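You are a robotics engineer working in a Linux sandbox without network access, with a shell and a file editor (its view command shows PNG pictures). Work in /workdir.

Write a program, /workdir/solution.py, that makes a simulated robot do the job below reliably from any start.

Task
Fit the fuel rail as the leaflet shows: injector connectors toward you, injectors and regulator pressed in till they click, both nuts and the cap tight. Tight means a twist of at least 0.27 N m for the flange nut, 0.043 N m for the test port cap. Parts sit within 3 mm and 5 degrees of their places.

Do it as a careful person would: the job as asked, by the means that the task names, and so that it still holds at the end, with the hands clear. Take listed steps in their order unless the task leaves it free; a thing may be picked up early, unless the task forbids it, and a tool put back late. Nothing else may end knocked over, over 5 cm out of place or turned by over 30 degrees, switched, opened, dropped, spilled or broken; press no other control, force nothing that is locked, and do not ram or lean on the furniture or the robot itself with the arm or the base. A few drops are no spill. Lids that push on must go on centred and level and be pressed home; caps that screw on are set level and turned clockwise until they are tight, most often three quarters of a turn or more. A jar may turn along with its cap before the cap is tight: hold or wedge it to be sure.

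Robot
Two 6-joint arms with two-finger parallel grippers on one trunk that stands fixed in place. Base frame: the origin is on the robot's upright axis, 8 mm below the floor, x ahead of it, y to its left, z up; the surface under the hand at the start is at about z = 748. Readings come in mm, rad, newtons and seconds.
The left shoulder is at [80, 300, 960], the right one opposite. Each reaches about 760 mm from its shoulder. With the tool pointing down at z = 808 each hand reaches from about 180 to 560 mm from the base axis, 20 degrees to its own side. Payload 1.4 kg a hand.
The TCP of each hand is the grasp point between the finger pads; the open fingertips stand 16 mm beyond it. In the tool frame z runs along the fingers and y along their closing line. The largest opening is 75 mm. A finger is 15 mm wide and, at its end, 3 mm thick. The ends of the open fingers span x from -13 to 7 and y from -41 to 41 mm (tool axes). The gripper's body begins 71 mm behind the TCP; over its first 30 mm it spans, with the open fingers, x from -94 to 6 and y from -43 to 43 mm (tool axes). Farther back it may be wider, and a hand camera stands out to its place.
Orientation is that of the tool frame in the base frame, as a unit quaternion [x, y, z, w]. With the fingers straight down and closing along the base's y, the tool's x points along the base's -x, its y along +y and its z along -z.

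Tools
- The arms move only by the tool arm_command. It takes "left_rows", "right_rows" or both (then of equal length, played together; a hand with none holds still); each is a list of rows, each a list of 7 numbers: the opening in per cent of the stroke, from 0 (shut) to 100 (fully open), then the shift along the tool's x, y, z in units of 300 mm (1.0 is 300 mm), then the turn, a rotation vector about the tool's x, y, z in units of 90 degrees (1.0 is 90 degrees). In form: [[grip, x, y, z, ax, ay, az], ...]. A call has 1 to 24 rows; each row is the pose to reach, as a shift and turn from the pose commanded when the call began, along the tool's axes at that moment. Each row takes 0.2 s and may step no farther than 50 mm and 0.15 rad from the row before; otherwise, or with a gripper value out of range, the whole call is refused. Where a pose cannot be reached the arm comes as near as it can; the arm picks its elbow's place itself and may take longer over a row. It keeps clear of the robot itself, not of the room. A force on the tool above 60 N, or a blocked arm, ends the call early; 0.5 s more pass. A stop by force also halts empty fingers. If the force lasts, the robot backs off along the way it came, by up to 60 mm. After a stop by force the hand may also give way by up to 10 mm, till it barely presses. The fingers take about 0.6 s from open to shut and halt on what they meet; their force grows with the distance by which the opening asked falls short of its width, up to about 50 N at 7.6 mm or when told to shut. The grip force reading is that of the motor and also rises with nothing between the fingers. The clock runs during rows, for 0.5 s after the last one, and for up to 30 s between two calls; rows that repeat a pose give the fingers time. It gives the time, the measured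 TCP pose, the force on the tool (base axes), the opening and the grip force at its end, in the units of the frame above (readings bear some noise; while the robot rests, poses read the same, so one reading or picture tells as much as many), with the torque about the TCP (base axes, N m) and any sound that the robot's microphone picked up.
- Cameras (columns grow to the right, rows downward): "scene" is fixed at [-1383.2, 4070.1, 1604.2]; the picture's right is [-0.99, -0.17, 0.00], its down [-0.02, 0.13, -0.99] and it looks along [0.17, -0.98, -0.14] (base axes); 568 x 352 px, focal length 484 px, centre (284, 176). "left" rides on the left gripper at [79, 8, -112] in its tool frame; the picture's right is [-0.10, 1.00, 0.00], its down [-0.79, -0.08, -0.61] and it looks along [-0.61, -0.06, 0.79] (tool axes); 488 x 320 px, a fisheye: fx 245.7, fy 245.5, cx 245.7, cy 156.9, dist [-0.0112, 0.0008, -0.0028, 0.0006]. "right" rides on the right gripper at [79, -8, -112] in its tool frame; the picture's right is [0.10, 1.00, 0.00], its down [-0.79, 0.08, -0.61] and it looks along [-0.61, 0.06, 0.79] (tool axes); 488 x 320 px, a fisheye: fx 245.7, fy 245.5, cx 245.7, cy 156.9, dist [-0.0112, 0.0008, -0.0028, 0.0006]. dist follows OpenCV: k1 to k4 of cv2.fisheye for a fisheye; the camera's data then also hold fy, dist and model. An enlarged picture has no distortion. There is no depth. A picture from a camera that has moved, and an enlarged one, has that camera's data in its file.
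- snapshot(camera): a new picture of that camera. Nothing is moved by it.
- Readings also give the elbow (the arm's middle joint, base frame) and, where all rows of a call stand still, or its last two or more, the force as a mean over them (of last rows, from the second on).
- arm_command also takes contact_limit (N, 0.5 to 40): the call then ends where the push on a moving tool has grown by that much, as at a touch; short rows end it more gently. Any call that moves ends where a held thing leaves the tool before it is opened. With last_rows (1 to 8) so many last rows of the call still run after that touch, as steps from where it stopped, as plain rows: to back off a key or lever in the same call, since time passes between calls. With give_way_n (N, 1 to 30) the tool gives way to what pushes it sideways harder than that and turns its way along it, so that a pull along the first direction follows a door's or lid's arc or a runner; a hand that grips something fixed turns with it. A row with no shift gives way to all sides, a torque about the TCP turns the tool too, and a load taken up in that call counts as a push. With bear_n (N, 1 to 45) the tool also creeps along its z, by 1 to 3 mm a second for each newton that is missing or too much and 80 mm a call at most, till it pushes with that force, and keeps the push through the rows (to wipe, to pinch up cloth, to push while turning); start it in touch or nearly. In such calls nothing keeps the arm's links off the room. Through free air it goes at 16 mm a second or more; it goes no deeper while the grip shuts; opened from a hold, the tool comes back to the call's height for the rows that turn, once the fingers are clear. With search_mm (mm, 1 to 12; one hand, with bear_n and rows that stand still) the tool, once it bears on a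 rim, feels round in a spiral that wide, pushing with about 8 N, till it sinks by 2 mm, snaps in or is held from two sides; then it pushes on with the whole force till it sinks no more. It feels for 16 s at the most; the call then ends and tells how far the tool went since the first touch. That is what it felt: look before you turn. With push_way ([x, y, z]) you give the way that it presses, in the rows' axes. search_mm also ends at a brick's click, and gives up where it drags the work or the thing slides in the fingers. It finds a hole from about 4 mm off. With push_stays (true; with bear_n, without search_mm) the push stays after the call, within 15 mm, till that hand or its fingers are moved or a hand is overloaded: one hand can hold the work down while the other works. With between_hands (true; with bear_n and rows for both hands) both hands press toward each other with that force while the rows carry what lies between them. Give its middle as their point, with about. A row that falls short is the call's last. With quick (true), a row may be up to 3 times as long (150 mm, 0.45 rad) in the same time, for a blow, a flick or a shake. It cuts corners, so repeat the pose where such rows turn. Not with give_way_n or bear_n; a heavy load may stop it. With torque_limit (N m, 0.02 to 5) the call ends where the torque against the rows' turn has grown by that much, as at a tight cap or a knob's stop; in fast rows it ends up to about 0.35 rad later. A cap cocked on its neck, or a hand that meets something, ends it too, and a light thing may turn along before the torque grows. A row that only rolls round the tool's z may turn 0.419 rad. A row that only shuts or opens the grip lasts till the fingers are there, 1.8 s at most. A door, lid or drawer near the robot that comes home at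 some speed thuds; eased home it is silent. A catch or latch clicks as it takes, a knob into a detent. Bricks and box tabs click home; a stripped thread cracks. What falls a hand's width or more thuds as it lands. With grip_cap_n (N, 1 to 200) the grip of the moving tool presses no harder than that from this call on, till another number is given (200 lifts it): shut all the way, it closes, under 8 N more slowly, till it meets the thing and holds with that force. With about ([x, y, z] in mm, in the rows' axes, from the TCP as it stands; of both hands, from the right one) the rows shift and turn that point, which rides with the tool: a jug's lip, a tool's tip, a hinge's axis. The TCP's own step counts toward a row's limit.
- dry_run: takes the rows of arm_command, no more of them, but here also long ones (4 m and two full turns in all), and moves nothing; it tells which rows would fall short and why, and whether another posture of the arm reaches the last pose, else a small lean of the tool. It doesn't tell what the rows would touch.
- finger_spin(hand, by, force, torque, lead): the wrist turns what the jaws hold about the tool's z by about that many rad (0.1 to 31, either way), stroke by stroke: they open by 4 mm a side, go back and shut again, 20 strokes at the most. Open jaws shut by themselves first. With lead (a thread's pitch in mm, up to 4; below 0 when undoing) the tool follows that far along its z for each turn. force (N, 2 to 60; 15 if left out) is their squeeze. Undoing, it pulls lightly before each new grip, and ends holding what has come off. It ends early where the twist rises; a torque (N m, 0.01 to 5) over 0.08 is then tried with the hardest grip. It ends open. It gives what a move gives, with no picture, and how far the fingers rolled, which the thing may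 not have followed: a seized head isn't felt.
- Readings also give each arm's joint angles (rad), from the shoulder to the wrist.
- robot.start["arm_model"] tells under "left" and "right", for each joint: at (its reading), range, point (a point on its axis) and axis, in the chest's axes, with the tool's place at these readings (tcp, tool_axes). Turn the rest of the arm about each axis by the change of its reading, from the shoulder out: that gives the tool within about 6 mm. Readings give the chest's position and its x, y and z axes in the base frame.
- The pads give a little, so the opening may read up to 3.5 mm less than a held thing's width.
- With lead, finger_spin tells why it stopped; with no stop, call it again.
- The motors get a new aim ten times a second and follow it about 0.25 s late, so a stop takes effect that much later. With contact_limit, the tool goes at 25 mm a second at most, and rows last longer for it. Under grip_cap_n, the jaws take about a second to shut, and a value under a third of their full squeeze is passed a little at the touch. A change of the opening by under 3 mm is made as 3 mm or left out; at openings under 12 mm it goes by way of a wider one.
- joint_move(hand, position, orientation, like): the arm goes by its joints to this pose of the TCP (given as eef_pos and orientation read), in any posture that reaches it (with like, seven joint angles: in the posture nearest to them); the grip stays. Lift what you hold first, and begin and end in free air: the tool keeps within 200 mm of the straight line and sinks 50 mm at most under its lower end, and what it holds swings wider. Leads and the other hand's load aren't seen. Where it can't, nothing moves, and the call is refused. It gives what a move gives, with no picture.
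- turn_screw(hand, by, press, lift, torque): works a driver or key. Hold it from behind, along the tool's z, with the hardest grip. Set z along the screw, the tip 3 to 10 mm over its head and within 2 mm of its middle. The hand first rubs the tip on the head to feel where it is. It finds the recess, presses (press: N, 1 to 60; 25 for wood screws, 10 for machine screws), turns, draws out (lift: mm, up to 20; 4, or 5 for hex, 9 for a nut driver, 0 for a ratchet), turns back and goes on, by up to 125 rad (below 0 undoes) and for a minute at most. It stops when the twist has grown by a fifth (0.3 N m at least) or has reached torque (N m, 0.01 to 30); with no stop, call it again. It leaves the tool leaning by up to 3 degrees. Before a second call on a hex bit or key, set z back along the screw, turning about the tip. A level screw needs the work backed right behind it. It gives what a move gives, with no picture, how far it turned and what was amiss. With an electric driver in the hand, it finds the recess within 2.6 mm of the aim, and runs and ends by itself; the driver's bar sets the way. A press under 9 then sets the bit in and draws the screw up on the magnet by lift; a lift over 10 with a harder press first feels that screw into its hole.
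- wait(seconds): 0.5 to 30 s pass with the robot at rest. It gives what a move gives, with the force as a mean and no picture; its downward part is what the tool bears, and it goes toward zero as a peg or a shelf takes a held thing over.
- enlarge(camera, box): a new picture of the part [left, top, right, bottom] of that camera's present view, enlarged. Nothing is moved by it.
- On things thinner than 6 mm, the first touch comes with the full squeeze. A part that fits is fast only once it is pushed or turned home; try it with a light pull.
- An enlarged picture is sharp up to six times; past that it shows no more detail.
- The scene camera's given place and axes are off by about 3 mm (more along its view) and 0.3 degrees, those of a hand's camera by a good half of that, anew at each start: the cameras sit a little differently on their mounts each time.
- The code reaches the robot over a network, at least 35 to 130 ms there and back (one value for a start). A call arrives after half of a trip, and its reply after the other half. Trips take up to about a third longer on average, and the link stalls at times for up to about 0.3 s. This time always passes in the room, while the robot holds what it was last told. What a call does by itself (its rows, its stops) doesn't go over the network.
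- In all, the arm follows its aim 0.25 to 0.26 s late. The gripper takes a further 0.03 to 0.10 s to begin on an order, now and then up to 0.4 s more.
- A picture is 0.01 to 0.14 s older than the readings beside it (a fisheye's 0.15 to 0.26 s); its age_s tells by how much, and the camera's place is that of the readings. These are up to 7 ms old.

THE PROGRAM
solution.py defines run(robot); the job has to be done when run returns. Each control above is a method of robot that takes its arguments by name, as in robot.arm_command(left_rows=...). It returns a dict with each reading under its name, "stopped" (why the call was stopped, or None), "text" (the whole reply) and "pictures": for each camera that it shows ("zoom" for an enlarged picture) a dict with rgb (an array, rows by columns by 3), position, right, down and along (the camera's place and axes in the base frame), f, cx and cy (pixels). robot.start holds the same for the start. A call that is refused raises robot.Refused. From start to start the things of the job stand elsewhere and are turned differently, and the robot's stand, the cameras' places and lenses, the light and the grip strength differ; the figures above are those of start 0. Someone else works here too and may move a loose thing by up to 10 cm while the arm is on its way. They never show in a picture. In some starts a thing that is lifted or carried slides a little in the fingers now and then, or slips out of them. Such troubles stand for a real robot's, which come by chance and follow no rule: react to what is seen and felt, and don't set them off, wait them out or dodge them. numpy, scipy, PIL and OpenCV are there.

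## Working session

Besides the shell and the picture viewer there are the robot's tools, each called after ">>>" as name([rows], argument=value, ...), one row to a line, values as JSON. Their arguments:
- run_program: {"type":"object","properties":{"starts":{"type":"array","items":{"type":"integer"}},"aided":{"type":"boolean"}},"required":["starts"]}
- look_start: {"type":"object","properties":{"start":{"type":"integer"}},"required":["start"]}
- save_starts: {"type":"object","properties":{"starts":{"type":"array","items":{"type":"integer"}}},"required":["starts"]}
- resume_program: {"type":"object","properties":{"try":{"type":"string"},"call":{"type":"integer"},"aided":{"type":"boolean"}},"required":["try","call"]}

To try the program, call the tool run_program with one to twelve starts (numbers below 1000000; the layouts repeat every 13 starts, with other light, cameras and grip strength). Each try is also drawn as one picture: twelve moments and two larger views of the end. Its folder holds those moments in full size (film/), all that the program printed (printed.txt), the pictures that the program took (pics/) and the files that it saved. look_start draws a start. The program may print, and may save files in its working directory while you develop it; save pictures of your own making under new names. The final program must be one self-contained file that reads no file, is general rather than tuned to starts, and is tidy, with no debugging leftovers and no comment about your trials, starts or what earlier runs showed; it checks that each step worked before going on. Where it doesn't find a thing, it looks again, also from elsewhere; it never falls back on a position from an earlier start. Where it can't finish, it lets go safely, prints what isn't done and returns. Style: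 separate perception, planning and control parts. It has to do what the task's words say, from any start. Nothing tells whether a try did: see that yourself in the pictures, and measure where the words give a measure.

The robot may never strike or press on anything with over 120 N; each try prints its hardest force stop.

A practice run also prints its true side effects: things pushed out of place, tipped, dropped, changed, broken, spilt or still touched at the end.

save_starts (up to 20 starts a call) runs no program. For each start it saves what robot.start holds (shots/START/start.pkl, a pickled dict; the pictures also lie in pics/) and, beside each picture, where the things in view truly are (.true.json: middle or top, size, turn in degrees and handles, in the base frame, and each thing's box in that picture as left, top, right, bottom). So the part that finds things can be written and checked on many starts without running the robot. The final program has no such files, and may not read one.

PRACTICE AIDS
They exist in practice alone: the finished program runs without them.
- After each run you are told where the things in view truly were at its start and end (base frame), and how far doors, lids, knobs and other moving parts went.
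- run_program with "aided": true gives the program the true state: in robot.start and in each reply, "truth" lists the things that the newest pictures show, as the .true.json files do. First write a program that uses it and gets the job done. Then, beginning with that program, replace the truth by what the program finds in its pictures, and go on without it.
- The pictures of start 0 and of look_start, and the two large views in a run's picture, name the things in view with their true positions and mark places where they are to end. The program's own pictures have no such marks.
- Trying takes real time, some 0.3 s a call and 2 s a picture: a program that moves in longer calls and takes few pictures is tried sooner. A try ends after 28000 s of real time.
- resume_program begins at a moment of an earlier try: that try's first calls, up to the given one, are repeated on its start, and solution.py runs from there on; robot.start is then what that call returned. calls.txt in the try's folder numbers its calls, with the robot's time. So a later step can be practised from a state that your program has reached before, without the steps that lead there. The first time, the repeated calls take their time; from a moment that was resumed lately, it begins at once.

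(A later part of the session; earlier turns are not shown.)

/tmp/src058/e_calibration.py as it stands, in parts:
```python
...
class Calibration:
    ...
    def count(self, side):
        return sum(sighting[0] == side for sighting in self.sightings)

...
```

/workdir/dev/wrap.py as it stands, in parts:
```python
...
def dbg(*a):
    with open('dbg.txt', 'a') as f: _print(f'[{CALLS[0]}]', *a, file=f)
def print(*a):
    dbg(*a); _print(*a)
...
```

View /workdir/pics/a.png

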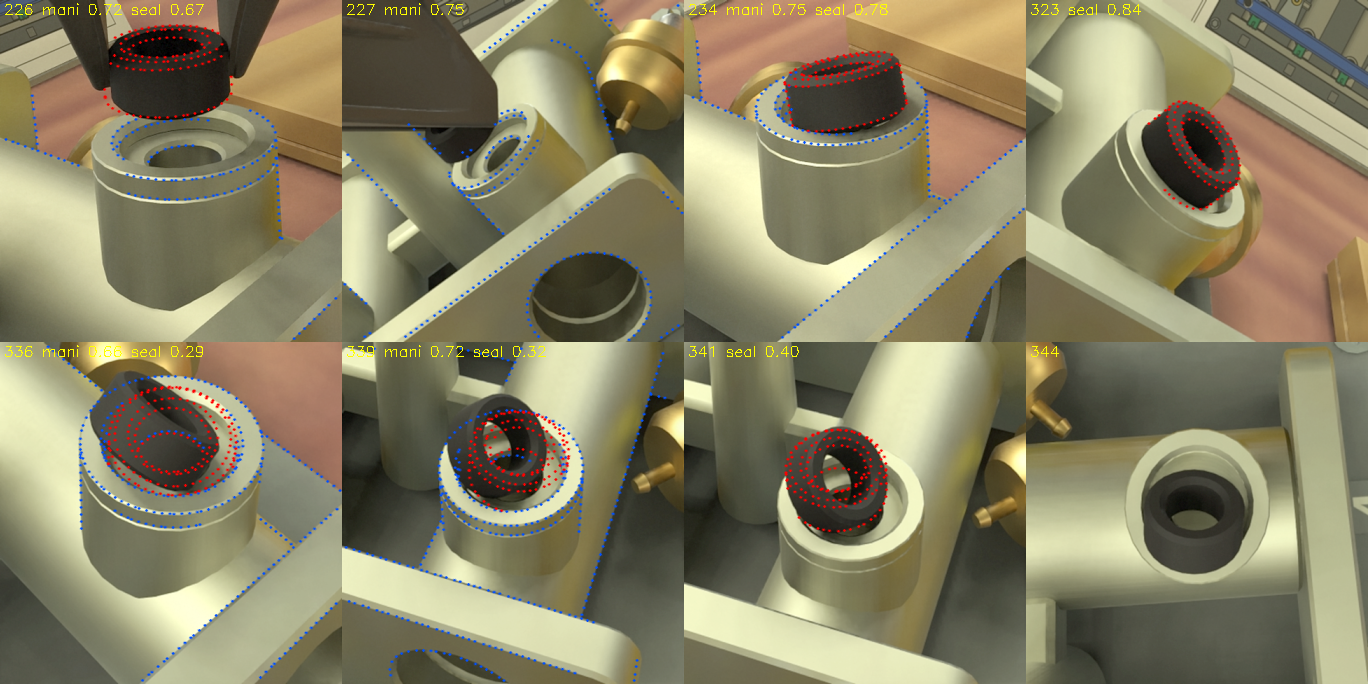

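```bash
cd /workdir && grep -n "^def \|^class " src/f_search.py; sed -n '/^def pose_round/,/^def measure/p' src/f_search.py; sed -n '/def inspect/,$p' src/j_survey.py
```

```text
4:class PlanView:
43:def in_the_way(thing, eye, target, radius=60.0):
48:def best_views(pictures, points, others, count):
57:def upright_doubt(shift, yaw_deg):
62:def load_of(block):
70:def find_standing(kind, pictures, manifold, others):
105:def seen_share(pictures, places, others, evidence):
118:def tint_share(pictures, places, others, colour):
123:def green_spots(pictures, table, others, count):
139:def round_spots(pictures, places, radius, colour, others, count):
156:def attitudes(tilts_deg, turns, rolls=1):
163:def likeness(fit, pictures, others):
174:def settle(starts, pictures, others, merit=likeness):
190:def green_pixels(picture, spot, others):
200:def pose_injector(spot, pictures, scale, others):
243:def pose_round(kind, spot, pictures, scale, others):
257:def pose_part(kind, spot, pictures, scale, others):
271:def measure(thing, pictures, focus, doubt, others, restarts=0, trust=0.1):
300:def respun(fit, pictures, others):
def pose_round(kind, spot, pictures, scale, others):
    """The turned part whose middle is near the spot, however it lies."""
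    ticks = np.arange(-6, 7, 3.0)
    shifts = np.stack(np.meshgrid(ticks, ticks, ticks), axis=-1).reshape(-1, 3)
    tilts = {'regulator': (0, 55, 75, 90, 105, 125, 180), 'seal': (0, 90), 'spacer': (0, 90)}.get(kind, (0, 90, 180))
    starts = []
    for axes in attitudes(tilts, 20):
        guess = make(kind, pose(spot, axes) @ pose(-SHAPES[kind].middle * scale), scale)
        scores = sweep(guess, pictures, guess.place + shifts, 2, tile=1e4, samples=40)
        starts.append((scores.max(), guess.at(shifted(guess.frame, shifts[scores.argmax()]))))
    starts.sort(key=lambda start: -start[0])
    return settle([start for _, start in starts[:6]], pictures, others)


def pose_part(kind, spot, pictures, scale, others):
    """The best fit of a part of that kind at the spot, or else a clear one a little aside, with its merit."""
    if kind == 'injector':
        return pose_injector(spot, pictures, scale, others)
    found = pose_round(kind, spot, pictures, scale, others)
    if found[1] < 0.6:
        colour, radius, _ = BLOBS[kind]
        places = level_grid(spot[:2] - 32, spot[:2] + 32, 4, spot[2])
        for place in round_spots(pictures, places, radius * scale, colour, others, 1):
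            if (aside := pose_round(kind, place, pictures, scale, others))[1] > 0.66:
                return aside
    return found


def measure(thing, pictures, focus, doubt, others, restarts=0, trust=0.1):
    def inspect(self, kind, spot):
        """Looks closely from several sides; the part of that kind at the spot, or None."""
        world, pictures, merit = self.world, [], 0.0
        size, least = SHAPES[kind].size.max() * world.scale, 0.67 if kind in ('seal', 'spacer', 'cap') else 0.46
        points = spot + ring_points(0.15 * size, (0, 0.1 * size), 6)
        while len(pictures) < 2 or 0.3 < merit < max(0.62, least + 0.05) and len(pictures) < 4:
            try:
                arm = self.view(points, (220, 280, 340), [picture.camera for picture in pictures], 1.2)
            except Setback:
                break
            pictures.append(arm.look(points, 0.55 * size + 8))
            fit, merit = pose_part(kind, spot, pictures, world.scale, world.solids())
            shown = np.mean([picture.sees(fit.thing.balls()[:, :3], world.solids()) for picture in pictures])
            merit *= min(1, shown / 0.3) * world.has_space_for(world.rested(fit.thing))
            dbg('inspect', kind, spot, arm.side, 'merit %.2f match %.2f shown %.2f' % (merit, fit.match, shown), fit.count)  #dev
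            note('inspect', kind=kind, spot=spot, pictures=pictures, thing=fit.thing, merit=merit, others=world.solids())  #dev
            spot = fit.thing.middle if merit > 0.6 else spot
        return world.rested(fit.thing) if merit > least else None

    def spots(self, kind, pictures, centre, radius):
        """Where a part of that kind may be, the likeliest first."""
        world = self.world
        if kind == 'injector':
            spots = green_spots(pictures, world.table, world.solids(), 4)
            return spots[length((spots - centre)[:, :2]) < radius]
        colour, size = BLOBS[kind][0], np.array(BLOBS[kind][1:]) * world.scale
        places = self.table_points(size[0] / 4.5, centre, radius) + size[1] * Z
        guesses = []
        for spot in round_spots(pictures, places, size[0], colour, world.solids(), 9):
            views = best_views(pictures, spot[None], world.solids(), 4)
            guesses += [pose_round(kind, spot, views, world.scale, world.solids())] if views else []
        order = np.argsort([0.02 * rank - merit for rank, (_, merit) in enumerate(guesses)])
        return [guesses[index][0].thing.middle for index in order[:3]]

    def hunt(self, kind, pictures, tried, centre=ORIGIN, radius=np.inf):
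        """One more part of that kind that shows in the pictures, or None."""
        for spot in self.spots(kind, pictures, centre, radius):
            if all(length(spot - other) > 15 for other in tried):
                tried.append(spot)
                if thing := self.inspect(kind, spot):
                    return thing
        return None

    def seek(self, kind, near=None):
        """Looks for a lost part round about a place, then all over the table; None if it isn't found."""
        world, pictures, tried = self.world, [], []
        areas = [(near, 50, 2), (near, 140, 2), (near, 140, 4), (ORIGIN, np.inf, 2), (ORIGIN, np.inf, 4)]
        for centre, radius, times in areas[3 * (near is None):]:
            self.cover(self.table_points(25, centre, radius) + 16 * Z, pictures, times)
            if kind == 'rail':
                part = find_standing(kind, pictures, world.manifold, world.solids())
            else:
                part = pictures and self.hunt(kind, pictures, tried, centre, radius)
            if part:
                return part
        return None

    def survey(self):
        """Finds all that is on the table, with more pictures for as long as something is missing."""
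        self.cover(self.table_points(25) + 16 * Z, self.pictures(), 1, self.sight_manifold)
        world, pictures = self.world, self.pictures()
        for times in (0, 2, 3, 5):
            self.cover(self.table_points(25) + 16 * Z, pictures, times)
            for kind in ('seal block', 'parts block', 'rail', 'stand', 'leaflet'):
                if not world.of_kind(kind):
                    others = [world.manifold] + world.of_kind('seal block', 'parts block')
                    thing = find_standing(kind, pictures, world.manifold, others)
                    world.things += [thing, *load_of(thing)] if thing else []
            if world.of_kind('stand') and world.of_kind('leaflet'):
                world.of_kind('unknown')[0].frame = world.manifold.frame @ pose((150, 0, -90))
            tried = []
            while len(world.of_kind('injector')) < 4 and (thing := self.hunt('injector', pictures, tried)):
                world.things.append(thing)
            for block in world.of_kind('parts block'):
                upright = make('regulator', pose(block.point(REGULATOR_HOLE - SPIGOT * Z)), world.scale)
                views = best_views(pictures, upright.middle[None], world.solids(), 5)
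                if not world.of_kind('regulator') and views and settle([upright], views, world.solids())[1] > 0.4:
                    world.things += filter(None, [self.inspect('regulator', upright.middle)])
            if not world.of_kind('regulator'):
                world.things += filter(None, [self.hunt('regulator', pictures, [])])
            missing = [kind for kind, count in STOCK.items() if len(world.of_kind(kind)) < count]
            dbg('missing', missing, len(pictures))  #dev
            if not missing:
                break
        self.album = []
        world.things = world.solids()[1:]
        world.stake_out()
```

```bash
cd /workdir && cat > dev/seal.py <<'E'
import re,glob,sys,numpy as np
def vec(s): return np.array([float(x) for x in re.findall(r'-?\d+\.?\d*(?:e-?\d+)?',s)])
rows=[]
for d in sorted(sum((glob.glob(f'/workdir/runs/{r}_*') for r in sys.argv[1:]),[])):
    cur=None
    for l in open(d+'/dbg.txt'):
        m=re.match(r'\[(\d+)\]\s+(.*)',l)
        if not m: continue
        c,t=int(m[1]),m[2]
        if t.startswith('plan seal'):
            cur=dict(run=d.split('start')[1],call=c,plan=t[10:].strip()[:24],out='');rows.append(cur)
        elif t.startswith('plan'): cur=None
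        if cur is None: continue
        if t.startswith('gripped'): cur['pinch']=vec(t)[1]-vec(t)[0]
        if t.startswith('ranged'): cur['rm']=vec(t)[0]
        if t.startswith('sight'): cur['sight']=vec(t)[:3]
        if t.startswith('at -3.5'): cur['at']=vec(t)[1:4]; cur['F']=vec(t)[7:10]
        if t.startswith('released'): v=vec(t); cur['rel']=v[:3]; cur['tilt']=v[3:5]
        if t.startswith('RESULT'): cur['out']+=' R%.1f/%.0f'%tuple(vec(t)[:2])
        if t.startswith('tamp'): cur['out']+=' T'
        if t.startswith('SETBACK'): cur['out']+=' S:'+t[12:36].replace(' ','_')
if __name__=='__main__':
  np.set_printoptions(precision=1,suppress=True)
  print(len(rows))
  good=[r for r in rows if 'tilt' in r]
  t=np.array([np.hypot(*r['tilt']) for r in good]); print(np.histogram(t,[0,2,5,8,12,16,25,90]))
  for r in rows:
    if 'tilt' not in r or np.hypot(*r['tilt'])>5 or 'S:' in r['out'] or r['out'].count('T')!=1:
        print(r['run'],r['call'],r['plan'],'p%.1f'%r.get('pinch',0),'rm',r.get('rm'),'at',r.get('at'),'rel',r.get('rel'),r.get('tilt'),r['out'][:70])
E
python3 dev/seal.py 060 061 062 064 | sed -E 's/ +/ /g; s/\[ /[/g; s/ \]/]/g; s/ rm None at None//; s/ rel None None//'
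```

```text
188
(array([77, 22, 20, 9, 4, 5, 0]), array([0, 2, 5, 8, 12, 16, 25, 90]))
110 372 1.67 L(29/0>29/0) p3.6 rm 0.5 at [-0.6 0.6 -2.6] rel [-2.6 0.4 1.5] [14.8 -8.4] R2.7/17
110 395 1.11 R(18/0>35/0) p1.7 S:right_arm_cannot_reach_t
110 404 1.11 R(18/0>35/0) p0.0 rm 0.36 at [1.2 -0.1 -2.9] rel [-2.7 -1.2 2.] [16.8 13.2] R4.0/22
110 418 inf snatch-only p1.3 S:left_arm_was_stopped:_st
110 430 inf snatch-only p1.7 
110 438 inf p0.0 S:e_is_no_way_to_bring_the
110 447 inf snatch-only p3.6 
110 458 inf p0.0 S:e_is_no_way_to_bring_the
110 465 inf snatch-only p1.7 
110 473 inf p0.0 S:e_is_no_way_to_bring_the
110 481 inf snatch-only p2.1 
110 489 inf p0.0 S:e_is_no_way_to_bring_the
110 497 inf snatch-only p1.7 
110 509 inf p0.0 S:e_is_no_way_to_bring_the
110 517 2.17 R(17/0>40/0) p-8.9 S:seal_is_not_between_the_
111 339 1.60 L(24/0>25/0) p1.7 rm 0.67 at [-0.8 0.3 -1.8] S:left_arm_was_stopped:_st T R1.0/1
111 376 1.69 L(39/0>40/0) p1.5 rm 0.62 at [-0.1 -0.4 -2.7] rel [0.4 -0.8 2.5] [0.6 0.6] T R1.5/5 T R1.2/1
111 420 1.78 L(49/0>50/0) p2.7 rm 0.63 at [-0.5 -0.1 -2.5] rel [1. -1.5 1.4] [5. -3.3] T R1.2/1
112 288 2.21 R(30/1>49/0) p2.0 rm 0.37 at [0.9 1. -2.9] rel [1.7 1.5 0.5] [6.1 1.] T R1.0/1
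115 131 1.65 L(29/0>29/0) p3.0 rm 0.52 at [-0.7 -1.2 -1.] rel [-0. -0.7 2.] [4.2 3.7] T R1.2/1
115 167 1.57 L(19/0>19/0) p1.7 rm 0.51 at [-0.7 0.7 -2.4] rel [-0.2 0.3 2.] [1.8 0.6] T R0.3/6 T R0.6/0
116 169 1.60 L(34/0>35/0) p1.8 rm 0.68 at [-1.1 -0.2 -2.5] S:left_arm_was_stopped:_st T R1.1/1
117 396 1.50 L(24/0>25/0) p1.9 rm 0.47 at [-1.9 1.3 -1.6] rel [-1.3 0.5 2.6] [5.4 -2.2] T R1.0/0
117 435 1.59 L(39/0>40/0) p1.9 rm 0.79 at [-0.4 1.1 -3.] rel [-0.4 0.1 3.7] [-0. -0.1] T R0.9/7 T R0.5/0
117 483 1.38 L(5/0>4/0) p1.7 rm 0.72 at [-0.6 3.1 -1.3] rel [-0.2 1.8 3.1] [0.1 -6.] T R0.9/1
117 518 1.63 R(44/0>45/0) p1.7 rm 0.71 at [0.5 0.2 -2.3] rel [1.1 1.2 3.1] [-0.1 -0.5] T R0.4/3 T R0.4/0
110 253 1.82 L(49/0>50/0) p3.3 rm 0.45 at [1. -0.4 -2.4] rel [1.6 -1.9 0.9] [5.4 -8.8] T R0.6/1
118 400 1.24 R(0/0>0/0) p0.0 S:seal_is_not_where_it_was
118 424 inf p0.0 S:e_is_no_way_to_bring_the
119 210 1.72 L(34/0>35/0) p0.0 S:seal_is_not_where_it_was
119 229 1.69 L(29/0>29/0) p1.7 rm 0.66 at [-0.1 -1.7 -2.] rel [0.4 -2.1 1.9] [-0.6 8.] T R2.1/6 T R0.8/1
120 225 1.65 L(34/0>35/0) p1.8 rm 0.62 at [-1.2 0.7 -2.3] rel [-1. -0.1 2.] [7.6 -1.6] T R0.8/0
121 438 1.63 L(44/0>45/0) p1.7 rm 0.71 at [0.6 -0.2 -2.2] rel [1.6 0. 3.3] [0.2 0.1] T R2.2/5 T R0.8/1
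123 204 1.73 L(39/0>40/0) p1.1 S:left_arm_was_stopped:_st
123 215 1.73 L(39/0>40/0) p4.8 rm 0.85 at [1.4 -1.7 -1.3] rel [1.3 -3.1 2.] [-2.9 9.] R4.0/9 T R0.6/0
124 408 1.50 L(14/0>15/0) p1.7 rm 0.45 at [-0.5 0.9 -2.8] rel [-0.7 1.1 1.] [6.8 -6.2] T R1.3/5 T R1.0/1
124 451 1.78 L(49/0>50/0) p1.5 rm 0.59 at [-0. 0.7 -2.6] rel [0.1 0.1 2.5] [0.4 -0.6] T R0.6/6 T R0.9/1
125 301 1.67 R(29/0>29/0) p1.7 rm 0.65 at [-1.2 -0. -2.3] rel [-0.9 -0.5 1.7] [8. -1.] T R0.6/0
125 236 1.67 L(29/0>29/0) p2.0 rm 0.74 at [-0.2 -1.1 -1.1] rel [0.5 -1.7 2.5] [0.8 5.] T R1.1/1
125 270 1.73 L(39/0>40/0) p2.0 rm 0.56 at [-0.5 1. -1.9] rel [-0.1 -0.3 2.6] [0.4 -0.6] T R0.4/7 T R0.7/1
126 134 1.58 L(14/0>15/0) p3.3 rm 0.39 at [-0.3 0.4 -2.2] rel [0.6 1.5 1.4] [-0.3 -6.6] T R1.7/4 T R0.8/1
126 181 1.68 L(29/0>29/0) p2.0 rm 0.6 at [0.1 0.6 -3.9] rel [-0.1 -0.8 1.8] [1.1 -1.6] T R0.6/4 T R1.1/1
126 264 1.33 L(0/0>0/0) p1.7 rm 0.74 at [-0.9 0.3 -2.7] rel [-1.4 0.6 1.4] [8.6 -1.2] T R0.7/1
127 137 1.46 L(20/0>19/0) p1.7 rm 0.77 at [-0.1 -0.2 -1.4] rel [0.6 -0. 1.7] [5.7 2.1] T R1.0/1
127 171 1.55 L(30/0>29/0) p3.5 rm 0.57 at [-0.6 0.7 -2.4] rel [-1.3 0.2 2.2] [8.7 -0.9] T R1.2/4 T R0.7/1
127 219 1.19 L(0/0>0/0) p1.7 rm 0.61 at [0.1 0.4 -2.8] rel [-0.2 -0.6 2.] [0.5 -0.9] T R0.5/6 T R0.6/0
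128 194 1.57 L(19/0>19/0) p3.2 rm 0.75 at [-0.7 0.9 -1.1] rel [-0.7 1.4 2.7] [2.9 -5.3] T R0.8/1
129 171 1.59 L(34/0>35/0) p0.0 S:seal_is_not_where_it_was
129 230 1.71 L(49/0>49/0) p2.2 rm 0.65 at [-0.3 0.1 -2.5] rel [0.1 -0.5 2.8] [0.5 -0.5] T R0.8/4 T R1.1/1
130 614 1.62 R(44/0>45/0) p1.7 rm 0.75 at [-0.4 -0.6 -2.6] S:right_arm_was_stopped:_s T R0.5/3 T R0.9/1
131 213 1.55 L(24/0>25/0) p1.5 rm 0.7 at [-0.5 1.1 -2.8] rel [0.6 0. 2.3] [-0.2 -0.7] T R2.3/6 T R1.0/0
131 260 1.51 R(19/0>19/0) p1.7 rm 0.65 at [-0.3 0.1 -1.5] S:right_arm_was_stopped:_s T R0.3/4 T R0.9/0
131 308 1.23 R(0/0>0/0) p2.6 rm 0.62 at [-0.6 0.1 -2.] rel [-0.6 0.4 2.9] [0.5 0.2] T R0.3/4 T R0.3/0
132 263 1.71 L(34/0>35/0) p1.3 S:seal_is_no_longer_betwee
132 276 1.74 L(39/0>40/0) p3.1 rm 0.62 at [-0.9 -2.4 -0.9] rel [0.2 -1.5 1.9] [-3.4 5.4] T R1.0/1
133 179 1.27 L(0/0>0/0) p1.7 rm 0.66 at [-0.7 -0.1 -3.2] rel [-0.7 -1.1 2.] [1.3 5.4] T R4.0/31
133 216 2.30 L(1/0>29/0) p1.7 S:seal_is_no_longer_betwee
133 230 1.64 L(32/1>0/0) p-10.3 S:seal_is_not_between_the_
133 245 1.80 L(1/0>35/0) p4.1 rm 0.42 at [0.8 -0.4 -2.6] rel [-0.9 -0.1 1.1] [14.5 0.5] T R0.5/0
134 375 1.22 L(0/0>0/0) p1.5 rm 0.73 at [-2.1 0.7 -1.9] rel [-3.9 0.8 0.6] [12.9 -7.] R4.0/15 T R1.1/1
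135 476 1.69 L(30/0>29/0) p3.8 rm 0.62 at [1.4 -1.4 -0.4] rel [3.7 -0.9 2.1] [-12.1 3.2] R4.5/13 T R1.9/6 T R0.7/2
135 564 1.61 L(20/0>19/0) p1.2 S:seal_is_no_longer_betwee
135 577 1.61 L(19/0>19/0) p3.5 rm 0.48 at [-1.5 1.1 -1.8] S:seal_is_not_where_it_was
135 605 1.73 L(24/1>49/0) p2.0 rm 0.7 at [-0.8 0.6 -2.1] rel [0.9 -0.2 1.8] [8.2 8.5] T R1.0/1
135 641 1.85 R(50/0>49/0) p0.0 S:seal_is_not_where_it_was
135 673 1.79 R(45/0>45/0) p1.5 rm 0.75 at [0.5 -0.8 -2.7] S:manifold_is_not_where_it
135 699 1.68 R(20/4>25/0) p-9.5 S:seal_is_not_between_the_
135 712 1.71 R(32/0>40/0) p-9.7 S:seal_is_not_between_the_
135 725 1.78 R(40/4>45/0) p1.2 S:seal_is_no_longer_betwee
135 739 1.72 R(34/0>40/0) p-9.2 S:seal_is_not_between_the_
135 752 1.94 R(41/3>45/0) p0.9 S:seal_is_no_longer_betwee
136 158 1.67 L(30/0>29/0) p2.8 rm 0.81 at [1.9 2.3 -0.5] rel [3.3 0. 0.] [-6. -0.4] R2.2/5 T R1.0/1
136 196 1.59 L(20/0>19/0) p1.8 rm 0.65 at [-0.5 -1.1 -2.] S:left_arm_was_stopped:_st T R0.7/0
136 233 1.73 L(40/0>40/0) p1.4 rm 0.77 at [0.3 1.3 -1.2] S:left_arm_was_stopped:_st T R0.6/0
137 366 1.50 L(14/0>15/0) p1.5 rm 0.6 at [-0.4 0.5 -2.1] rel [-0. 1.3 1.9] [3.1 -4.5] T R1.0/1
138 228 1.67 L(29/0>29/0) p2.2 rm 0.8 at [0.6 -1.5 -2.4] rel [0.9 -1.6 2.2] [-3.2 5.9] T R1.4/1
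138 298 1.70 R(34/0>35/0) p1.9 rm 0.75 at [-1.8 0.7 -2.3] rel [-3.3 -0. 2.1] [21.7 3.3] R3.4/22
138 321 2.48 R(27/1>49/0) p1.9 
138 330 inf p0.0 S:e_is_no_way_to_bring_the
139 137 1.59 L(15/0>15/0) p1.5 rm 0.59 at [-0.7 1.2 -0.9] S:seal_is_not_where_it_was
139 170 1.65 L(10/5>25/0) p-9.3 S:seal_is_not_between_the_
139 184 1.98 L(5/4>35/0) p1.0 
139 195 inf p0.0 S:e_is_no_way_to_bring_the
139 207 1.65 L(24/0>25/0) p1.7 rm 0.67 at [-1.3 2.4 -1.2] rel [-0.4 1.1 1.6] [4.9 -5.7] T R1.0/3 T R0.8/1
139 251 1.67 L(28/0>29/0) p2.9 rm 0.49 at [0.2 -0.5 -1.6] rel [-0.1 -1.5 1.5] [3.8 4.9] T R0.9/1
139 287 1.33 L(0/0>0/0) p1.5 rm 0.65 at [-1.4 0.9 -2.9] rel [-1.9 0.4 0.7] [7.5 -4.6] T R1.0/1
140 200 1.19 L(0/0>0/0) p1.8 rm 0.66 at [0.1 -0.6 -3.6] rel [0.3 -0.4 2.1] [0.1 -0.3] T R0.9/6 T R0.4/0
140 247 1.62 L(44/0>45/0) p3.2 rm 0.44 at [0.6 0.6 -2.1] rel [1.2 -0.7 1.2] [9.3 -10.4] T R0.5/1
141 179 1.57 L(19/0>19/0) p1.8 rm 0.78 at [-1.3 1.4 -1.8] rel [0.1 1.6 1.9] [1.3 -7.3] T R0.6/1
141 211 1.70 L(39/0>40/0) p1.6 rm 0.39 at [-1.5 -0.1 -1.3] rel [-2.1 -0.1 1.7] [15.5 -4.6] R2.3/16
141 235 2.38 R(13/1>29/0) p0.4 S:seal_is_no_longer_betwee
141 251 1.83 R(23/1>45/0) p1.1 S:seal_is_no_longer_betwee
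141 267 1.73 R(27/2>45/0) p-10.1 S:seal_is_not_between_the_
141 281 2.43 R(26/2>45/0) p1.6 S:seal_is_no_longer_betwee
141 295 2.03 R(23/6>50/0) p0.9 rm 0.43 at [1.5 0.2 -2.4] S:right_arm_was_stopped:_s T S:seal_is_not_where_it_was
141 574 1.73 L(44/0>45/0) p0.9 rm 0.24 at [6.5 -3.9 2.5] S:seal_has_turned_in_the_f
141 598 inf p0.0 S:e_is_no_way_to_bring_the
141 607 1.98 L(44/0>45/0) p1.6 rm 0.27 at [-0.3 1.1 -2.1] rel [-1.5 2.5 2.8] [14.9 -15.5] R4.2/22
141 646 2.28 R(13/1>35/0) p1.8 rm 0.7 at [-0.1 -2.4 3.2] S:seal_has_turned_in_the_f
141 669 3.05 R(37/16>49/4)up464, p0.0 
141 675 1.29 R(0/0>0/0) p1.8 rm 0.4 at [-0.4 0.2 -2.6] rel [0.6 -0.1 9.1] [0. -0.7] T S:seal_is_not_where_it_was T S:seal_is_not_where_it_was
142 144 1.52 L(24/0>25/0) p1.9 rm 0.78 at [-1.9 1.1 -2.1] rel [-0.1 1.4 1.7] [2.3 -7.6] T R0.9/1
142 215 1.71 L(49/0>49/0) p2.9 rm 0.76 at [-0.4 0.5 -2.7] rel [0.8 -1.5 1.4] [5.5 -3.4] T R0.8/1
```

```bash
cd /workdir && cat src/i_control.py; cat dev/rd.py
```

```text
# =============================================================================
# Control
# =============================================================================

WEIGHTS = {'seal': 0, 'injector': 0.7, 'spacer': 0, 'rail': 3.5, 'nut': 0, 'cap': 0, 'regulator': 0.9, 'driver': 0.9}


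class Setback(Exception):
    """A step didn't work; the job looks again and tries once more."""


class LostGrip(Setback):
    """What the fingers held has left them."""


class Bump(Setback):
    """An arm or a hand has met something."""


class NoGrip(Setback):
    """No hand can take a part as it lies."""


def eased(total):
    """Progress from 0 to 1 after each row, for a way of total full-speed rows."""
    count = 1
    while True:
        rows = np.arange(count)
        speeds = np.minimum(np.minimum(0.45 * (rows + 1), 0.1 * 2.0 ** np.minimum(rows[::-1], 5)), 1)
        if speeds.sum() >= total:
            return np.cumsum(speeds) / speeds.sum()
        count += 1


def settling(rows):
    """The rows with the last one repeated, for the arm to come to rest."""
    return np.vstack([rows, rows[-1]])


class Arm:
    """Moves one arm to true poses in spite of its soft joints and their friction.

    Each joint trails its command by a dead band, on the side given by its last motion;
    the command leads by as much.  The upright joint also has play that its reading doesn't show.
    Rows count from the robot's last command, which isn't told: a Kalman filter keeps track of it,
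    and of how far the joints droop in the present posture.
    """

    DEAD_BAND = np.array([0.06, 0.29, 0.14, 0.48, 0.45, 0.48]) * DEG
    PLAY = np.array([0.16, 0, 0, 0, 0, 0]) * DEG
    REVERSALS = np.array([[0.1], [0.35]]) * DEG    # travel after which a joint is led, and surely trails
    DROOP = np.array([0.03, 0.07, 0.07, 0.15, 0.3, 0.2]) * DEG
    READING_NOISE = np.r_[[0.0005] * 6, [0.15] * 3, [0.0008] * 3]

    def __init__(self, robot, side):
        self.robot, self.side, self.kinematics = robot, side, Kinematics(side)
        self.lens, self.column = robot.start['pictures'][side], None
        self._read(robot.start)
        camera = pose(self.lens['position'], rotation(rotation_vector(
            np.column_stack([self.lens[axis] for axis in ('right', 'down', 'along')]))))
        self.model = ArmModel(self.kinematics, self.q, inverse(self.kinematics.forward(self.q)) @ camera)
        self.asked, self.load, self.leaning = FULL_OPENING, None, False
        self._lose_command()

    def _lose_command(self):
        self.command, self.doubt = self.kinematics.forward(self.reading), block_diag(spread(4, 1), np.diag(self.DROOP ** 2))
        self.pushing, self.droop = np.zeros(6), np.zeros(6)
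        self.relax()

    def relax(self):
        """Lets the next rows begin from where the arm is, with no push."""
        self.intended, self.called, self.ways = self.q, self.q, np.zeros((2, 6))

    def follow(self, share):
        """Lets the next push count from that share of the way by which the hand has given."""
        self.intended = self.intended + share * (self.q - self.intended)

    def _read(self, reply):
        side, sign = self.side, self.kinematics.sign
        angles = reply[side + '_joint angles']
        q = np.array([-sign * angles[0], angles[1], angles[3] - np.pi / 2, angles[4],
                      sign * (angles[5] - np.pi / 2), -sign * angles[6]])
        read = pose(reply[side + '_eef_pos'], Rotation.from_quat(reply[side + '_orientation']).as_matrix())
        system = np.vstack([np.eye(6), self.kinematics.jacobian(q)]) / self.READING_NOISE[:, None]
        misses = np.r_[np.zeros(6), difference(read, self.kinematics.forward(q))] / self.READING_NOISE
        self.reading = q + np.linalg.lstsq(system, misses, rcond=None)[0]
        self.q = np.clip(self.reading if self.column is None else self.column,
                         self.reading - self.PLAY, self.reading + self.PLAY)
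        self.column = self.q[0]
        self.width = reply[side + '_width']
        self.force = np.array(reply.get(side + '_mean force', reply[side + '_force']))
        self.torque = np.array(reply[side + '_wrist_torque'])

    @property
    def tool(self):
        return self.model.tool(self.q)

    @property
    def intended_tool(self):
        return self.model.tool(self.intended)

    @property
    def camera(self):
        return self.model.camera(self.q)

    @property
    def hand(self):
        return Thing('hand', hand_shape(round(self.width)), self.tool)

    @property
    def held(self):
        """The part in the hand, where it is now."""
        return self.load.part.at(self.tool @ self.load.frame)

    def shortfall(self, point=ORIGIN):
        """From where a point of the tool is to where it was meant to be."""
        return carry(self.intended_tool, point) - carry(self.tool, point)

    def preload(self, q, wrench, point):
        """By how much the joints must be led for a point of the tool to push (N) and twist (N mm) so."""
        jacobian = lever(axes_of(self.model.tool(q)) @ point) @ self.kinematics.jacobian(q + self.model.offsets)
        return wrench @ jacobian / self.kinematics.STIFFNESS

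    def _lead(self, q, preload):
        """The pose to command so that the joints go on to q."""
        ways = np.clip(self.ways + (q - self.intended) / self.REVERSALS, -1, 1)
        if ways[0, 0] * self.ways[0, 0] < 0:
            self.column = self.intended[0] + self.q[0] - self.called[0]
        self.ways, self.intended, self.pushing = ways, q, preload
        return self.kinematics.forward(q + ways[0] * (self.DEAD_BAND + self.PLAY) + preload + self.droop)

    def _send(self, commands, openings, options):
        jump = difference(commands[0], self.command)
        if (strides := max(length(jump[:3]) / 49, length(jump[3:]) / 0.148)) > 1:
            shares = np.linspace(0, 1, min(int(3 * strides), 24) + 1)[1:]
            self._send(nudged(self.command, np.outer(shares, jump)), np.full(len(shares), self.asked), {})
        steps = inverse(self.command) @ commands
        rows = np.column_stack([100 * openings / FULL_OPENING, place_of(steps) / 300,
                                rotation_vector(axes_of(steps)) / (np.pi / 2)])
        try:
            reply = self.robot.arm_command(**{self.side + '_rows': rows.round(7).tolist()}, **options)
        except self.robot.Refused as refusal:
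            self.relax()
            raise Setback(f'the {self.side} arm refused: {refusal}') from refusal
        self._read(reply)
        carried = block_diag(lever(place_of(commands[-1]) - place_of(self.command)), np.eye(6))
        self.command, self.asked = commands[-1], openings[-1]
        self.doubt = carried @ self.doubt @ carried.T + block_diag(spread(0.1, 0.03), np.diag(self.DROOP ** 2) / 16)
        if self.load and 'snap' in reply['text']:
            self.load.snapped = True
        leant_before, self.leaning = self.leaning, 'leant on' in reply['text']
        if reply['stopped'] or 'out of reach' in reply['text']:
            self._lose_command()
            why = reply['stopped'] or 'out of reach'
            raise (LostGrip if 'left the tool' in why else Bump)(f'the {self.side} arm was stopped: {why}')
        if self.leaning and not leant_before:
            self.relax()
            raise Bump(f'the {self.side} arm has brushed against something')

    def _track_command(self):
        """Corrects the believed command by where the free arm has come to rest."""
        to_joints = np.linalg.inv(self.kinematics.jacobian(self.reading))
        noise = (to_joints @ spread(0.46, 0.134) @ to_joints.T
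                 + np.diag((0.06 * DEG) ** 2 + (self.DEAD_BAND * (1 - np.abs(self.ways[1]))) ** 2))
        effect = np.hstack([to_joints, -np.eye(6)])
        gain = self.doubt @ effect.T @ np.linalg.inv(effect @ self.doubt @ effect.T + noise)
        step = gain @ (self.reading - self.intended - self.ways[0] * self.PLAY)
        self.command, self.droop = nudged(self.command, step[:6]), self.droop + step[6:]
        self.doubt = self.doubt - gain @ effect @ self.doubt

    def guess_droop(self, q):
        """Begins anew with the droop, from the weight of the load in that posture."""
        weight = self.load and WEIGHTS[self.load.part.kind] * self.load.part.scale ** 3
        self.droop = self.preload(q, np.r_[weight * Z, ORIGIN], self.load.middle) if weight else np.zeros(6)
        self.doubt = block_diag(self.doubt[:6, :6], np.diag(self.DROOP ** 2) + np.outer(self.droop, self.droop) / 6)

    def play(self, path, openings=None, preloads=0.0, free=True, **options):
        """Runs through rows of joint readings, with the fingers' openings and the joints' preloads.

        free tells that the hand ends without touching anything.
        """
        openings = np.broadcast_to(self.asked if openings is None else openings, len(path))
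        preloads = np.broadcast_to(preloads, np.shape(path))
        ramp = np.linspace(self.pushing, preloads[0], int(travel_length(self.pushing, preloads[0]) / 4) + 2)[1:-1]
        path, preloads = np.vstack([self.intended] * len(ramp) + [path]), np.vstack([ramp, preloads])
        openings = np.r_[[self.asked] * len(ramp), openings]
        for rows in np.array_split(np.arange(len(path)), -(-len(path) // 24)):
            self.called = self.intended
            self._send(np.array([self._lead(path[row], preloads[row]) for row in rows]), openings[rows], options)
        if not preloads.any() and length(difference(self.intended_tool, self.tool)[3:]) > 6 * DEG:
            self.relax()
            raise Bump(f'something holds the {self.side} hand back')
        if free:
            self._track_command()

    def _paced(self, path, pace):
        """Rows along a finely sampled path, of at most pace mm or its equal in turning."""
        steps = difference(*(self.kinematics.forward(part) for part in (path[1:], path[:-1])))
        cost = np.maximum(length(steps[:, :3]), 340 * length(steps[:, 3:])) / pace
        progress = np.r_[0, np.cumsum(cost + 1e-9)]
        marks = eased(progress[-1]) * progress[-1]
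        return np.column_stack([np.interp(marks, progress, joint) for joint in path.T])

    def travel(self, route, opening=None, pace=33.0):
        """Goes by the joints through free air; the fingers take the opening halfway."""
        self.relax()
        self.guess_droop(route[-1])
        legs = [self._paced(np.linspace(a, b, 30), pace) for a, b in zip([self.intended, *route], route)]
        rows = np.vstack(legs + [route[-1]])
        arriving = travel_length(rows, route[-1]) < 1.5 * travel_length(rows, self.intended) + 1e-6
        self.play(rows, np.where(arriving, self.asked if opening is None else opening, self.asked))

    def rows(self, tools, pace):
        path, margin = self.model.solve(tools)
        if margin[1:].min() < min(0.012, margin[0]):
            raise Setback(f'the {self.side} arm cannot reach there')
        return self._paced(path, pace)

    def line(self, goal, pace=8.0, point=ORIGIN):
        """Rows that take a point of the tool on a straight line to where it is at the goal pose."""
        start = self.intended_tool @ pose(point)
        steps = np.linspace(0, 1, 16)[:, None] * difference(goal @ pose(point), start)
        return self.rows(nudged(start, steps) @ pose(-point), pace)

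    def glide(self, goal, opening=None, pace=8.0, point=ORIGIN, free=True):
        self.relax()
        rows = self.line(goal, pace, point)
        self.play(settling(rows), opening, free=free)

    def push(self, forces, point):
        """Pushes by a point of the tool with one force after the other, from where the tool is meant to be."""
        wrenches = np.pad([*forces, forces[-1]], ((0, 0), (0, 3)))
        self.play([self.intended] * len(wrenches), None, self.preload(self.intended, wrenches, point), free=False)

    def grip(self, opening, **options):
        self._send(np.array([self.command] * 3), np.full(3, float(opening)), options)

    def shut(self, squeeze, width):
        """Shuts the fingers with a squeeze in N; gently shut, they need a second call to come within the width."""
        with suppress(LostGrip):
            self.grip(0, grip_cap_n=squeeze)
        if self.width > width:
            self.grip(0)

    def blank_picture(self, data):
        return Picture(data, self.camera, self.hand)

    def look(self, points=None, margin=6.0):
        """A picture of all that the camera sees, or one enlarged on the points with a margin in mm."""
        if points is None:
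            return self.blank_picture(self.robot.snapshot(camera=self.side)['pictures'][self.side])
        view = self.blank_picture(self.lens)
        pixels = np.clip(view.project(points), 0, view.size)
        low, high = pixels.min(axis=0), pixels.max(axis=0)
        half = (high - low) / 2 + margin * view.focal / length(points - view.eye).min()
        half = np.minimum(np.maximum(half.max(), 38), view.size / 2)
        middle = np.clip((low + high) / 2, half, view.size - half)
        box = [int(round(value)) for value in (*(middle - half), *(middle + half))]
        return self.blank_picture(self.robot.enlarge(camera=self.side, box=box)['pictures']['zoom'])
"""rd.py RUN from to : readings per call"""
import pickle,sys,glob,numpy as np
log,_=pickle.load(open(glob.glob(f'/workdir/runs/{sys.argv[1]}*')[0]+'/log.pkl','rb'))
for e in log:
    if int(sys.argv[2])<=e['call']<=int(sys.argv[3]) and e['name']=='arm_command':
        s='left' if 'left_rows' in e['kw'] else 'right'; r=e['reply']; R=np.array(e['kw'][s+'_rows'])
        print(e['call'],s[0],len(R),'%.1f>%.1f'%(R[0,0]*.75,R[-1,0]*.75),e['kw'].get('grip_cap_n',''),r[s+'_eef_pos'],'F',r[s+'_force'],'w',r[s+'_width'],r[s+'_grip_force'],'STOP'*bool(r['stopped']))
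```

```bash
cd /workdir && cat > dev/seal2.py <<'E'
import pickle,sys,glob,numpy as np,re
np.set_printoptions(precision=1,suppress=True,linewidth=200)
out=[]
for d in sorted(sum((glob.glob(f'/workdir/runs/{r}_*') for r in sys.argv[1:]),[])):
    try: log,_=pickle.load(open(d+'/log.pkl','rb'))
    except Exception as e: continue
    L={e['call']:e for e in log}; seal=False
    for l in open(d+'/dbg.txt'):
        m=re.match(r'\[(\d+)\]\s+(.*)',l)
        if not m: continue
        c,t=int(m[1]),m[2]
        if t.startswith('plan'): seal=t.startswith('plan seal')
        if seal and t.startswith('gripped'):
            w=float(t.split()[2]); k=c
            while 'grip_cap_n' not in L[k]['kw']: k-=1
            e=L[k]; s='left' if 'left_rows' in e['kw'] else 'right'; R=np.array(e['kw'][s+'_rows'])
            j=k-1
            while L[j]['name']!='arm_command': j-=1
            n=c+1
            while L[n]['name']!='arm_command': n+=1
            out.append((d.split('start')[1],k,w,L[j]['reply'][s+'_width']-w,R[:,0]*.75-w,e['reply'][s+'_width']-w,e['reply'][s+'_grip_force'],c-k,L[n]['reply'][s+'_width']-w,L[n]['reply'][s+'_grip_force']))
pickle.dump(out,open('/workdir/dev/seal2.pkl','wb'))
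E
python3 dev/seal2.py 062 064 2>&1 | tail -3; python3 - <<'E'
import pickle,numpy as np
np.set_printoptions(precision=1,suppress=True,linewidth=200)
o=pickle.load(open('/workdir/dev/seal2.pkl','rb'))
print(np.histogram([r[5] for r in o],np.arange(-5,1.1,.5)))
for r in sorted(o,key=lambda r:r[5])[::2]: print(r[0],r[1],'%.1f'%r[3],r[4],'-> %.1f F%.1f'%r[5:7],r[7],'%.1f F%.1f'%r[8:])
E
```

```text
(array([ 0,  1,  3,  9, 10,  5, 43, 15,  5,  1,  0,  0]), array([-5. , -4.5, -4. , -3.5, -3. , -2.5, -2. , -1.5, -1. , -0.5,  0. ,  0.5,  1. ]))
133 255 17.8 [-2.4 -2.4 -2.4] -> -4.1 F2.0 0 -4.1 F1.2
135 775 18.3 [-2.9 -2.9 -2.9] -> -3.8 F1.5 0 -3.8 F1.3
127 177 17.5 [-1.9 -1.9 -1.9] -> -3.5 F1.9 0 -3.5 F1.2
135 584 17.8 [-2.4 -2.4 -2.4] -> -3.5 F1.6 0 -3.5 F1.8
126 141 17.6 [-1.9 -1.9 -1.9] -> -3.3 F2.6 0 -3.3 F3.0
140 254 18.4 [-1.9 -1.9 -1.9] -> -3.2 F4.0 0 -3.2 F4.8
132 317 18.0 [-1.9 -1.9 -1.9] -> -3.1 F8.2 0 -3.1 F7.5
137 407 18.4 [-1.9 -1.9 -1.9] -> -3.0 F4.4 0 -3.0 F4.8
139 259 18.5 [-1.9 -1.9 -1.9] -> -2.9 F4.6 0 -2.9 F4.7
136 165 17.7 [-1.9 -1.9 -1.9] -> -2.8 F5.8 0 -2.8 F5.1
139 328 18.5 [-1.9 -1.9 -1.9] -> -2.8 F4.2 0 -2.8 F4.3
131 314 17.5 [-1.9 -1.9 -1.9] -> -2.6 F6.6 0 -2.6 F6.3
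138 235 17.7 [-1.9 -1.9 -1.9] -> -2.2 F0.7 0 -2.2 F0.7
129 236 17.7 [-1.9 -1.9 -1.9] -> -2.2 F1.9 0 -2.2 F1.6
125 243 17.5 [-1.9 -1.9 -1.9] -> -2.0 F2.2 0 -2.0 F1.6
125 321 17.8 [-1.9 -1.9 -1.9] -> -2.0 F1.6 0 -2.0 F1.8
126 237 17.7 [-1.9 -1.9 -1.9] -> -2.0 F1.6 0 -2.0 F0.9
135 614 18.3 [-2.4 -2.4 -2.4] -> -2.0 F4.4 0 -2.5 F1.1
129 284 17.7 [-1.9 -1.9 -1.9] -> -1.9 F1.7 0 -1.9 F1.9
138 328 17.7 [10.  -1.9 -1.9 -1.9] -> -1.9 F2.0 0 -1.9 F1.1
138 374 17.7 [-1.9 -1.9 -1.9] -> -1.9 F0.2 0 -2.2 F0.2
142 258 17.7 [-1.9 -1.9 -1.9] -> -1.9 F2.5 0 -1.9 F2.4
136 202 17.9 [-1.9 -1.9 -1.9] -> -1.8 F2.8 0 -1.8 F2.5
140 140 18.4 [-1.9 -1.9 -1.9] -> -1.8 F2.6 0 -1.8 F2.6
140 207 17.9 [-1.9 -1.9 -1.9] -> -1.8 F2.2 0 -1.8 F2.2
141 655 18.0 [-1.9 -1.9 -1.9] -> -1.8 F1.1 0 -1.8 F0.6
125 354 18.0 [-1.9 -1.9 -1.9] -> -1.7 F1.2 0 -1.7 F1.9
133 223 18.1 [-1.9 -1.9 -1.9] -> -1.7 F0.1 0 -2.0 F0.0
127 145 18.3 [-1.9 -1.9 -1.9] -> -1.7 F0.4 0 -1.7 F0.5
130 622 18.0 [-1.9 -1.9 -1.9] -> -1.7 F2.5 0 -1.7 F2.2
132 349 18.0 [-1.9 -1.9 -1.9] -> -1.7 F2.6 0 -1.7 F2.4
134 348 18.2 [-1.9 -1.9 -1.9] -> -1.7 F2.2 0 -1.7 F1.3
142 190 17.7 [-1.9 -1.9 -1.9] -> -1.7 F1.6 0 -1.7 F2.4
128 231 18.0 [-1.9 -1.9 -1.9] -> -1.6 F1.7 0 -1.6 F1.7
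141 288 18.2 [10.  -2.9 -2.9 -2.9] -> -1.6 F6.9 0 -3.0 F0.1
141 756 18.2 [-1.9 -1.9 -1.9] -> -1.6 F1.2 0 -1.6 F0.6
134 382 18.2 [-1.9 -1.9 -1.9] -> -1.5 F1.4 0 -1.5 F1.1
135 680 18.0 [-1.9 -1.9 -1.9] -> -1.5 F0.5 0 -1.5 F0.7
137 373 18.1 [-1.9 -1.9 -1.9] -> -1.5 F1.6 0 -1.5 F2.1
139 144 18.1 [-1.9 -1.9 -1.9] -> -1.5 F2.1 0 -1.5 F2.0
130 518 18.4 [-1.9 -1.9 -1.9] -> -1.4 F2.0 0 -1.4 F2.4
132 270 18.0 [-1.9 -1.9 -1.9] -> -1.3 F2.2 0 -2.0 F0.1
135 732 18.3 [10.  -1.9 -1.9 -1.9] -> -1.2 F5.8 0 -2.2 F0.0
139 193 18.1 [10.  -1.9 -1.9 -1.9] -> -1.0 F4.1 0 -1.2 F2.7
141 582 18.4 [-1.9 -1.9 -1.9] -> -0.9 F0.0 0 -2.5 F1.5
133 154 16.3 [-1.9 -1.9 -1.9] -> -0.8 F0.1 0 -3.5 F1.3
135 746 17.8 [-2.4 -2.4 -2.4] -> 9.2 F53.3 1 21.4 F0.0
139 178 17.8 [10.  -1.9 -1.9 -1.9] -> 9.5 F50.1 1 21.5 F0.1
141 275 18.4 [10.  -2.9 -2.9 -2.9] -> 10.1 F53.4 1 22.1 F0.0
```

```bash
cd /workdir && cat > /tmp/s3.py <<'E'
import sys; sys.argv=['x','060','061','062','064']; __name__='y'
exec(open('/workdir/dev/seal.py').read())
G=[r for r in rows if 'at' in r and 'pinch' in r and '/0>' in r['plan'] and ('tilt' in r or 'not_where_it_was' in r['out'])]
t=np.array([np.hypot(*r['tilt']) if 'tilt' in r else 40 for r in G]); p=np.array([r['pinch'] for r in G]); a=np.array([np.hypot(*r['at'][:2]) for r in G]); rm=np.array([r.get('rm',0) for r in G]); z=np.array([r['at'][2] for r in G])
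def show(name,m): print(name,m.sum(),'>4: %.2f  >8: %.2f  >12: %.2f'%tuple((t[m]>k).mean() for k in (4,8,12)))
show('all',t>=0)
show('pinch>2.6',p>2.6);show('pinch<2.6',p<=2.6)
show('a>1.3',a>1.3);show('a .9-1.3',(a>.9)&(a<=1.3));show('a<.9',a<=.9)
show('rm<=.5',rm<=.5);show('rm>.5',rm>.5)
show('good all',(p<=2.6)&(a<=1.3)&(rm>.5));show('good p,a',(p<=2.6)&(a<=1.3));show('good p,a1',(p<=2.6)&(a<=1.0));show('bad p, good a',(p>2.6)&(a<=1.3));show('good p, bad a',(p<=2.6)&(a>1.3))
print(np.corrcoef(p,rm)[0,1], np.mean([r['at'] for r in G],axis=0), np.std([r['at'] for r in G],axis=0))
E
python3 /tmp/s3.py; grep -n "seal\|SEAL\|BOSS" src/c_things.py src/g_planning.py src/h_grasping.py
```

```text
all 136 >4: 0.31  >8: 0.13  >12: 0.07
pinch>2.6 39 >4: 0.49  >8: 0.21  >12: 0.13
pinch<2.6 97 >4: 0.24  >8: 0.10  >12: 0.05
a>1.3 31 >4: 0.68  >8: 0.29  >12: 0.19
a .9-1.3 34 >4: 0.26  >8: 0.15  >12: 0.03
a<.9 71 >4: 0.17  >8: 0.06  >12: 0.04
rm<=.5 15 >4: 0.73  >8: 0.53  >12: 0.40
rm>.5 121 >4: 0.26  >8: 0.08  >12: 0.03
good all 70 >4: 0.10  >8: 0.03  >12: 0.00
good p,a 74 >4: 0.12  >8: 0.05  >12: 0.01
good p,a1 57 >4: 0.09  >8: 0.02  >12: 0.00
bad p, good a 31 >4: 0.39  >8: 0.16  >12: 0.10
good p, bad a 23 >4: 0.61  >8: 0.26  >12: 0.17
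-0.2220290104194097 [-0.32698529  0.26713235 -2.16286765] [0.71855279 0.81917095 0.67269531]
src/c_things.py:6:BOSS_Y = PITCH * np.array([1.5, 0.5, -0.5, -1.5])
src/c_things.py:7:BOSS_TOP, SEAL_FLOOR = 71.1, 66.1
src/c_things.py:10:SEAL_HEIGHT, SPACER_HEIGHT, NUT_HEIGHT, CAP_HEIGHT = 10.9, 27.2, 9.0, 17.0
src/c_things.py:16:SEAL_BLOCK_TOP, PARTS_BLOCK_TOP, STAND_TOP = 28.6, 21.3, 36.5
src/c_things.py:18:SEAL_SPOTS = [(BLOCK_PITCH * k, 37.3, SEAL_BLOCK_TOP) for k in (-1.5, -0.5, 0.5, 1.5)]
src/c_things.py:19:INJECTOR_HOLES = [(BLOCK_PITCH * k, -26.8, SEAL_BLOCK_TOP) for k in (-1.5, -0.5, 0.5, 1.5)]
src/c_things.py:25:    'seal': [(0, y, SEAL_FLOOR) for y in BOSS_Y],
src/c_things.py:26:    'injector': [(0, y, SEAL_FLOOR + SEAL_HEIGHT - NOZZLE) for y in BOSS_Y],
src/c_things.py:53:    for y in BOSS_Y:
src/c_things.py:54:        shape.lathe((0, y, 0), Z, [(17.5, 30, ''), (17.5, 46, '|'), (17.5, 67.5, 'o|'), (17.5, BOSS_TOP, 'o'),
src/c_things.py:55:                                   (13.6, BOSS_TOP, 'o'), (13, 69.1, 'o'), (13, SEAL_FLOOR, 'o'),
src/c_things.py:56:                                   (7, SEAL_FLOOR, 'o'), (7, 52, '')])
src/c_things.py:59:        shape.rod((0, y, 0), Z, 17.5, 30, BOSS_TOP)
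src/c_things.py:150:COLOURS = {'seal': ('dark', ring_points(9.5, (5, 9), 8)), 'cap': ('dark', ring_points(4.5, (4, 9, 14), 5)),
src/c_things.py:153:BLOBS = {'seal': ('dark', 11.9, 5), 'spacer': ('dark', 11.5, 12), 'nut': ('brass', 9.7, 4), 'cap': ('dark', 7.8, 8),
src/c_things.py:172:    for y in BOSS_Y:
src/c_things.py:244:    'seal': ring_shape(11.9, SEAL_HEIGHT, 7.05, 1.1),
src/c_things.py:251:    'seal block': block_shape(BLOCK_HALF, SEAL_BLOCK_TOP, INJECTOR_HOLES),
src/g_planning.py:54:        hits = [thing.first_hit(eye, rays) for thing in [self.manifold] + self.of_kind('seal block', 'parts block')]
src/g_planning.py:68:        holes = [block.point(INJECTOR_HOLES) for block in self.of_kind('seal block')]
src/h_grasping.py:7:ROUND = ('seal', 'spacer', 'nut', 'cap', 'regulator')
src/h_grasping.py:15:        'seal': [(9.0 * Z, level, 23.8, None, 50, 0)],
src/h_grasping.py:220:    for block in world.of_kind('seal block', 'parts block'):
src/h_grasping.py:222:        holes = block.point(INJECTOR_HOLES if block.kind == 'seal block' else [REGULATOR_HOLE])
src/h_grasping.py:256:        holes = [(block, block.point(hole - NOZZLE * Z), 0.9) for block in world.of_kind('seal block')
src/h_grasping.py:269:        cups, bulk = (placed(frames, scale * points) for points in (np.outer(BOSS_Y, Y), part.shape.balls[:, :3]))
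```

```bash
cd /workdir && cat > /tmp/s4.py <<'E'
import re,glob,numpy as np
np.set_printoptions(precision=2,suppress=True)
def vec(s): return np.array([float(x) for x in re.findall(r'-?\d+\.?\d*(?:e-?\d+)?',s)])
D=[]
for d in sorted(sum((glob.glob(f'/workdir/runs/{r}_*') for r in ('058','060','061','062','064')),[])):
    kind=None
    for l in open(d+'/dbg.txt'):
        m=re.match(r'\[(\d+)\]\s+(.*)',l)
        if not m: continue
        t=m[2]
        if t.startswith('plan'): kind=t.split()[1]; prev=None; side=t.split()[3][0] if len(t.split())>3 else '?'
        if t.startswith('sight') and prev is not None: prev=vec(t)[:3]
        if re.match(r'at -?\d',t):
            v=vec(t)
            if prev is not None: D.append((kind,side,ph,v[0],prev,v[1:4],v[7:10]))
            prev=v[1:4]; ph=v[0]
for kinds in (('seal',),('injector','spacer','nut','cap','regulator')):
  for ph,h in ((6,4),(6,-3.5),(4,-3.5)):
    S=[r for r in D if r[0] in kinds and r[2]==ph and r[3]==h and np.abs(r[5][:2]).max()<4]
    P=np.array([r[4] for r in S]);A=np.array([r[5] for r in S])
    print(kinds[0],ph,h,len(S),'prev sd',P.std(0),'mean',A.mean(0)-[0,0,h],'sd',A.std(0),'slope',[np.polyfit(P[:,i],A[:,i],1)[0].round(2) for i in (0,1)],'>1.3: %.2f'%(np.hypot(*A[:,:2].T)>1.3).mean())
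E
python3 /tmp/s4.py
```

```text
Traceback (most recent call last):
  File "/tmp/s4.py", line 12, in <module>
    if t.startswith('sight') and prev is not None: prev=vec(t)[:3]
                                 ^^^^
NameError: name 'prev' is not defined
```

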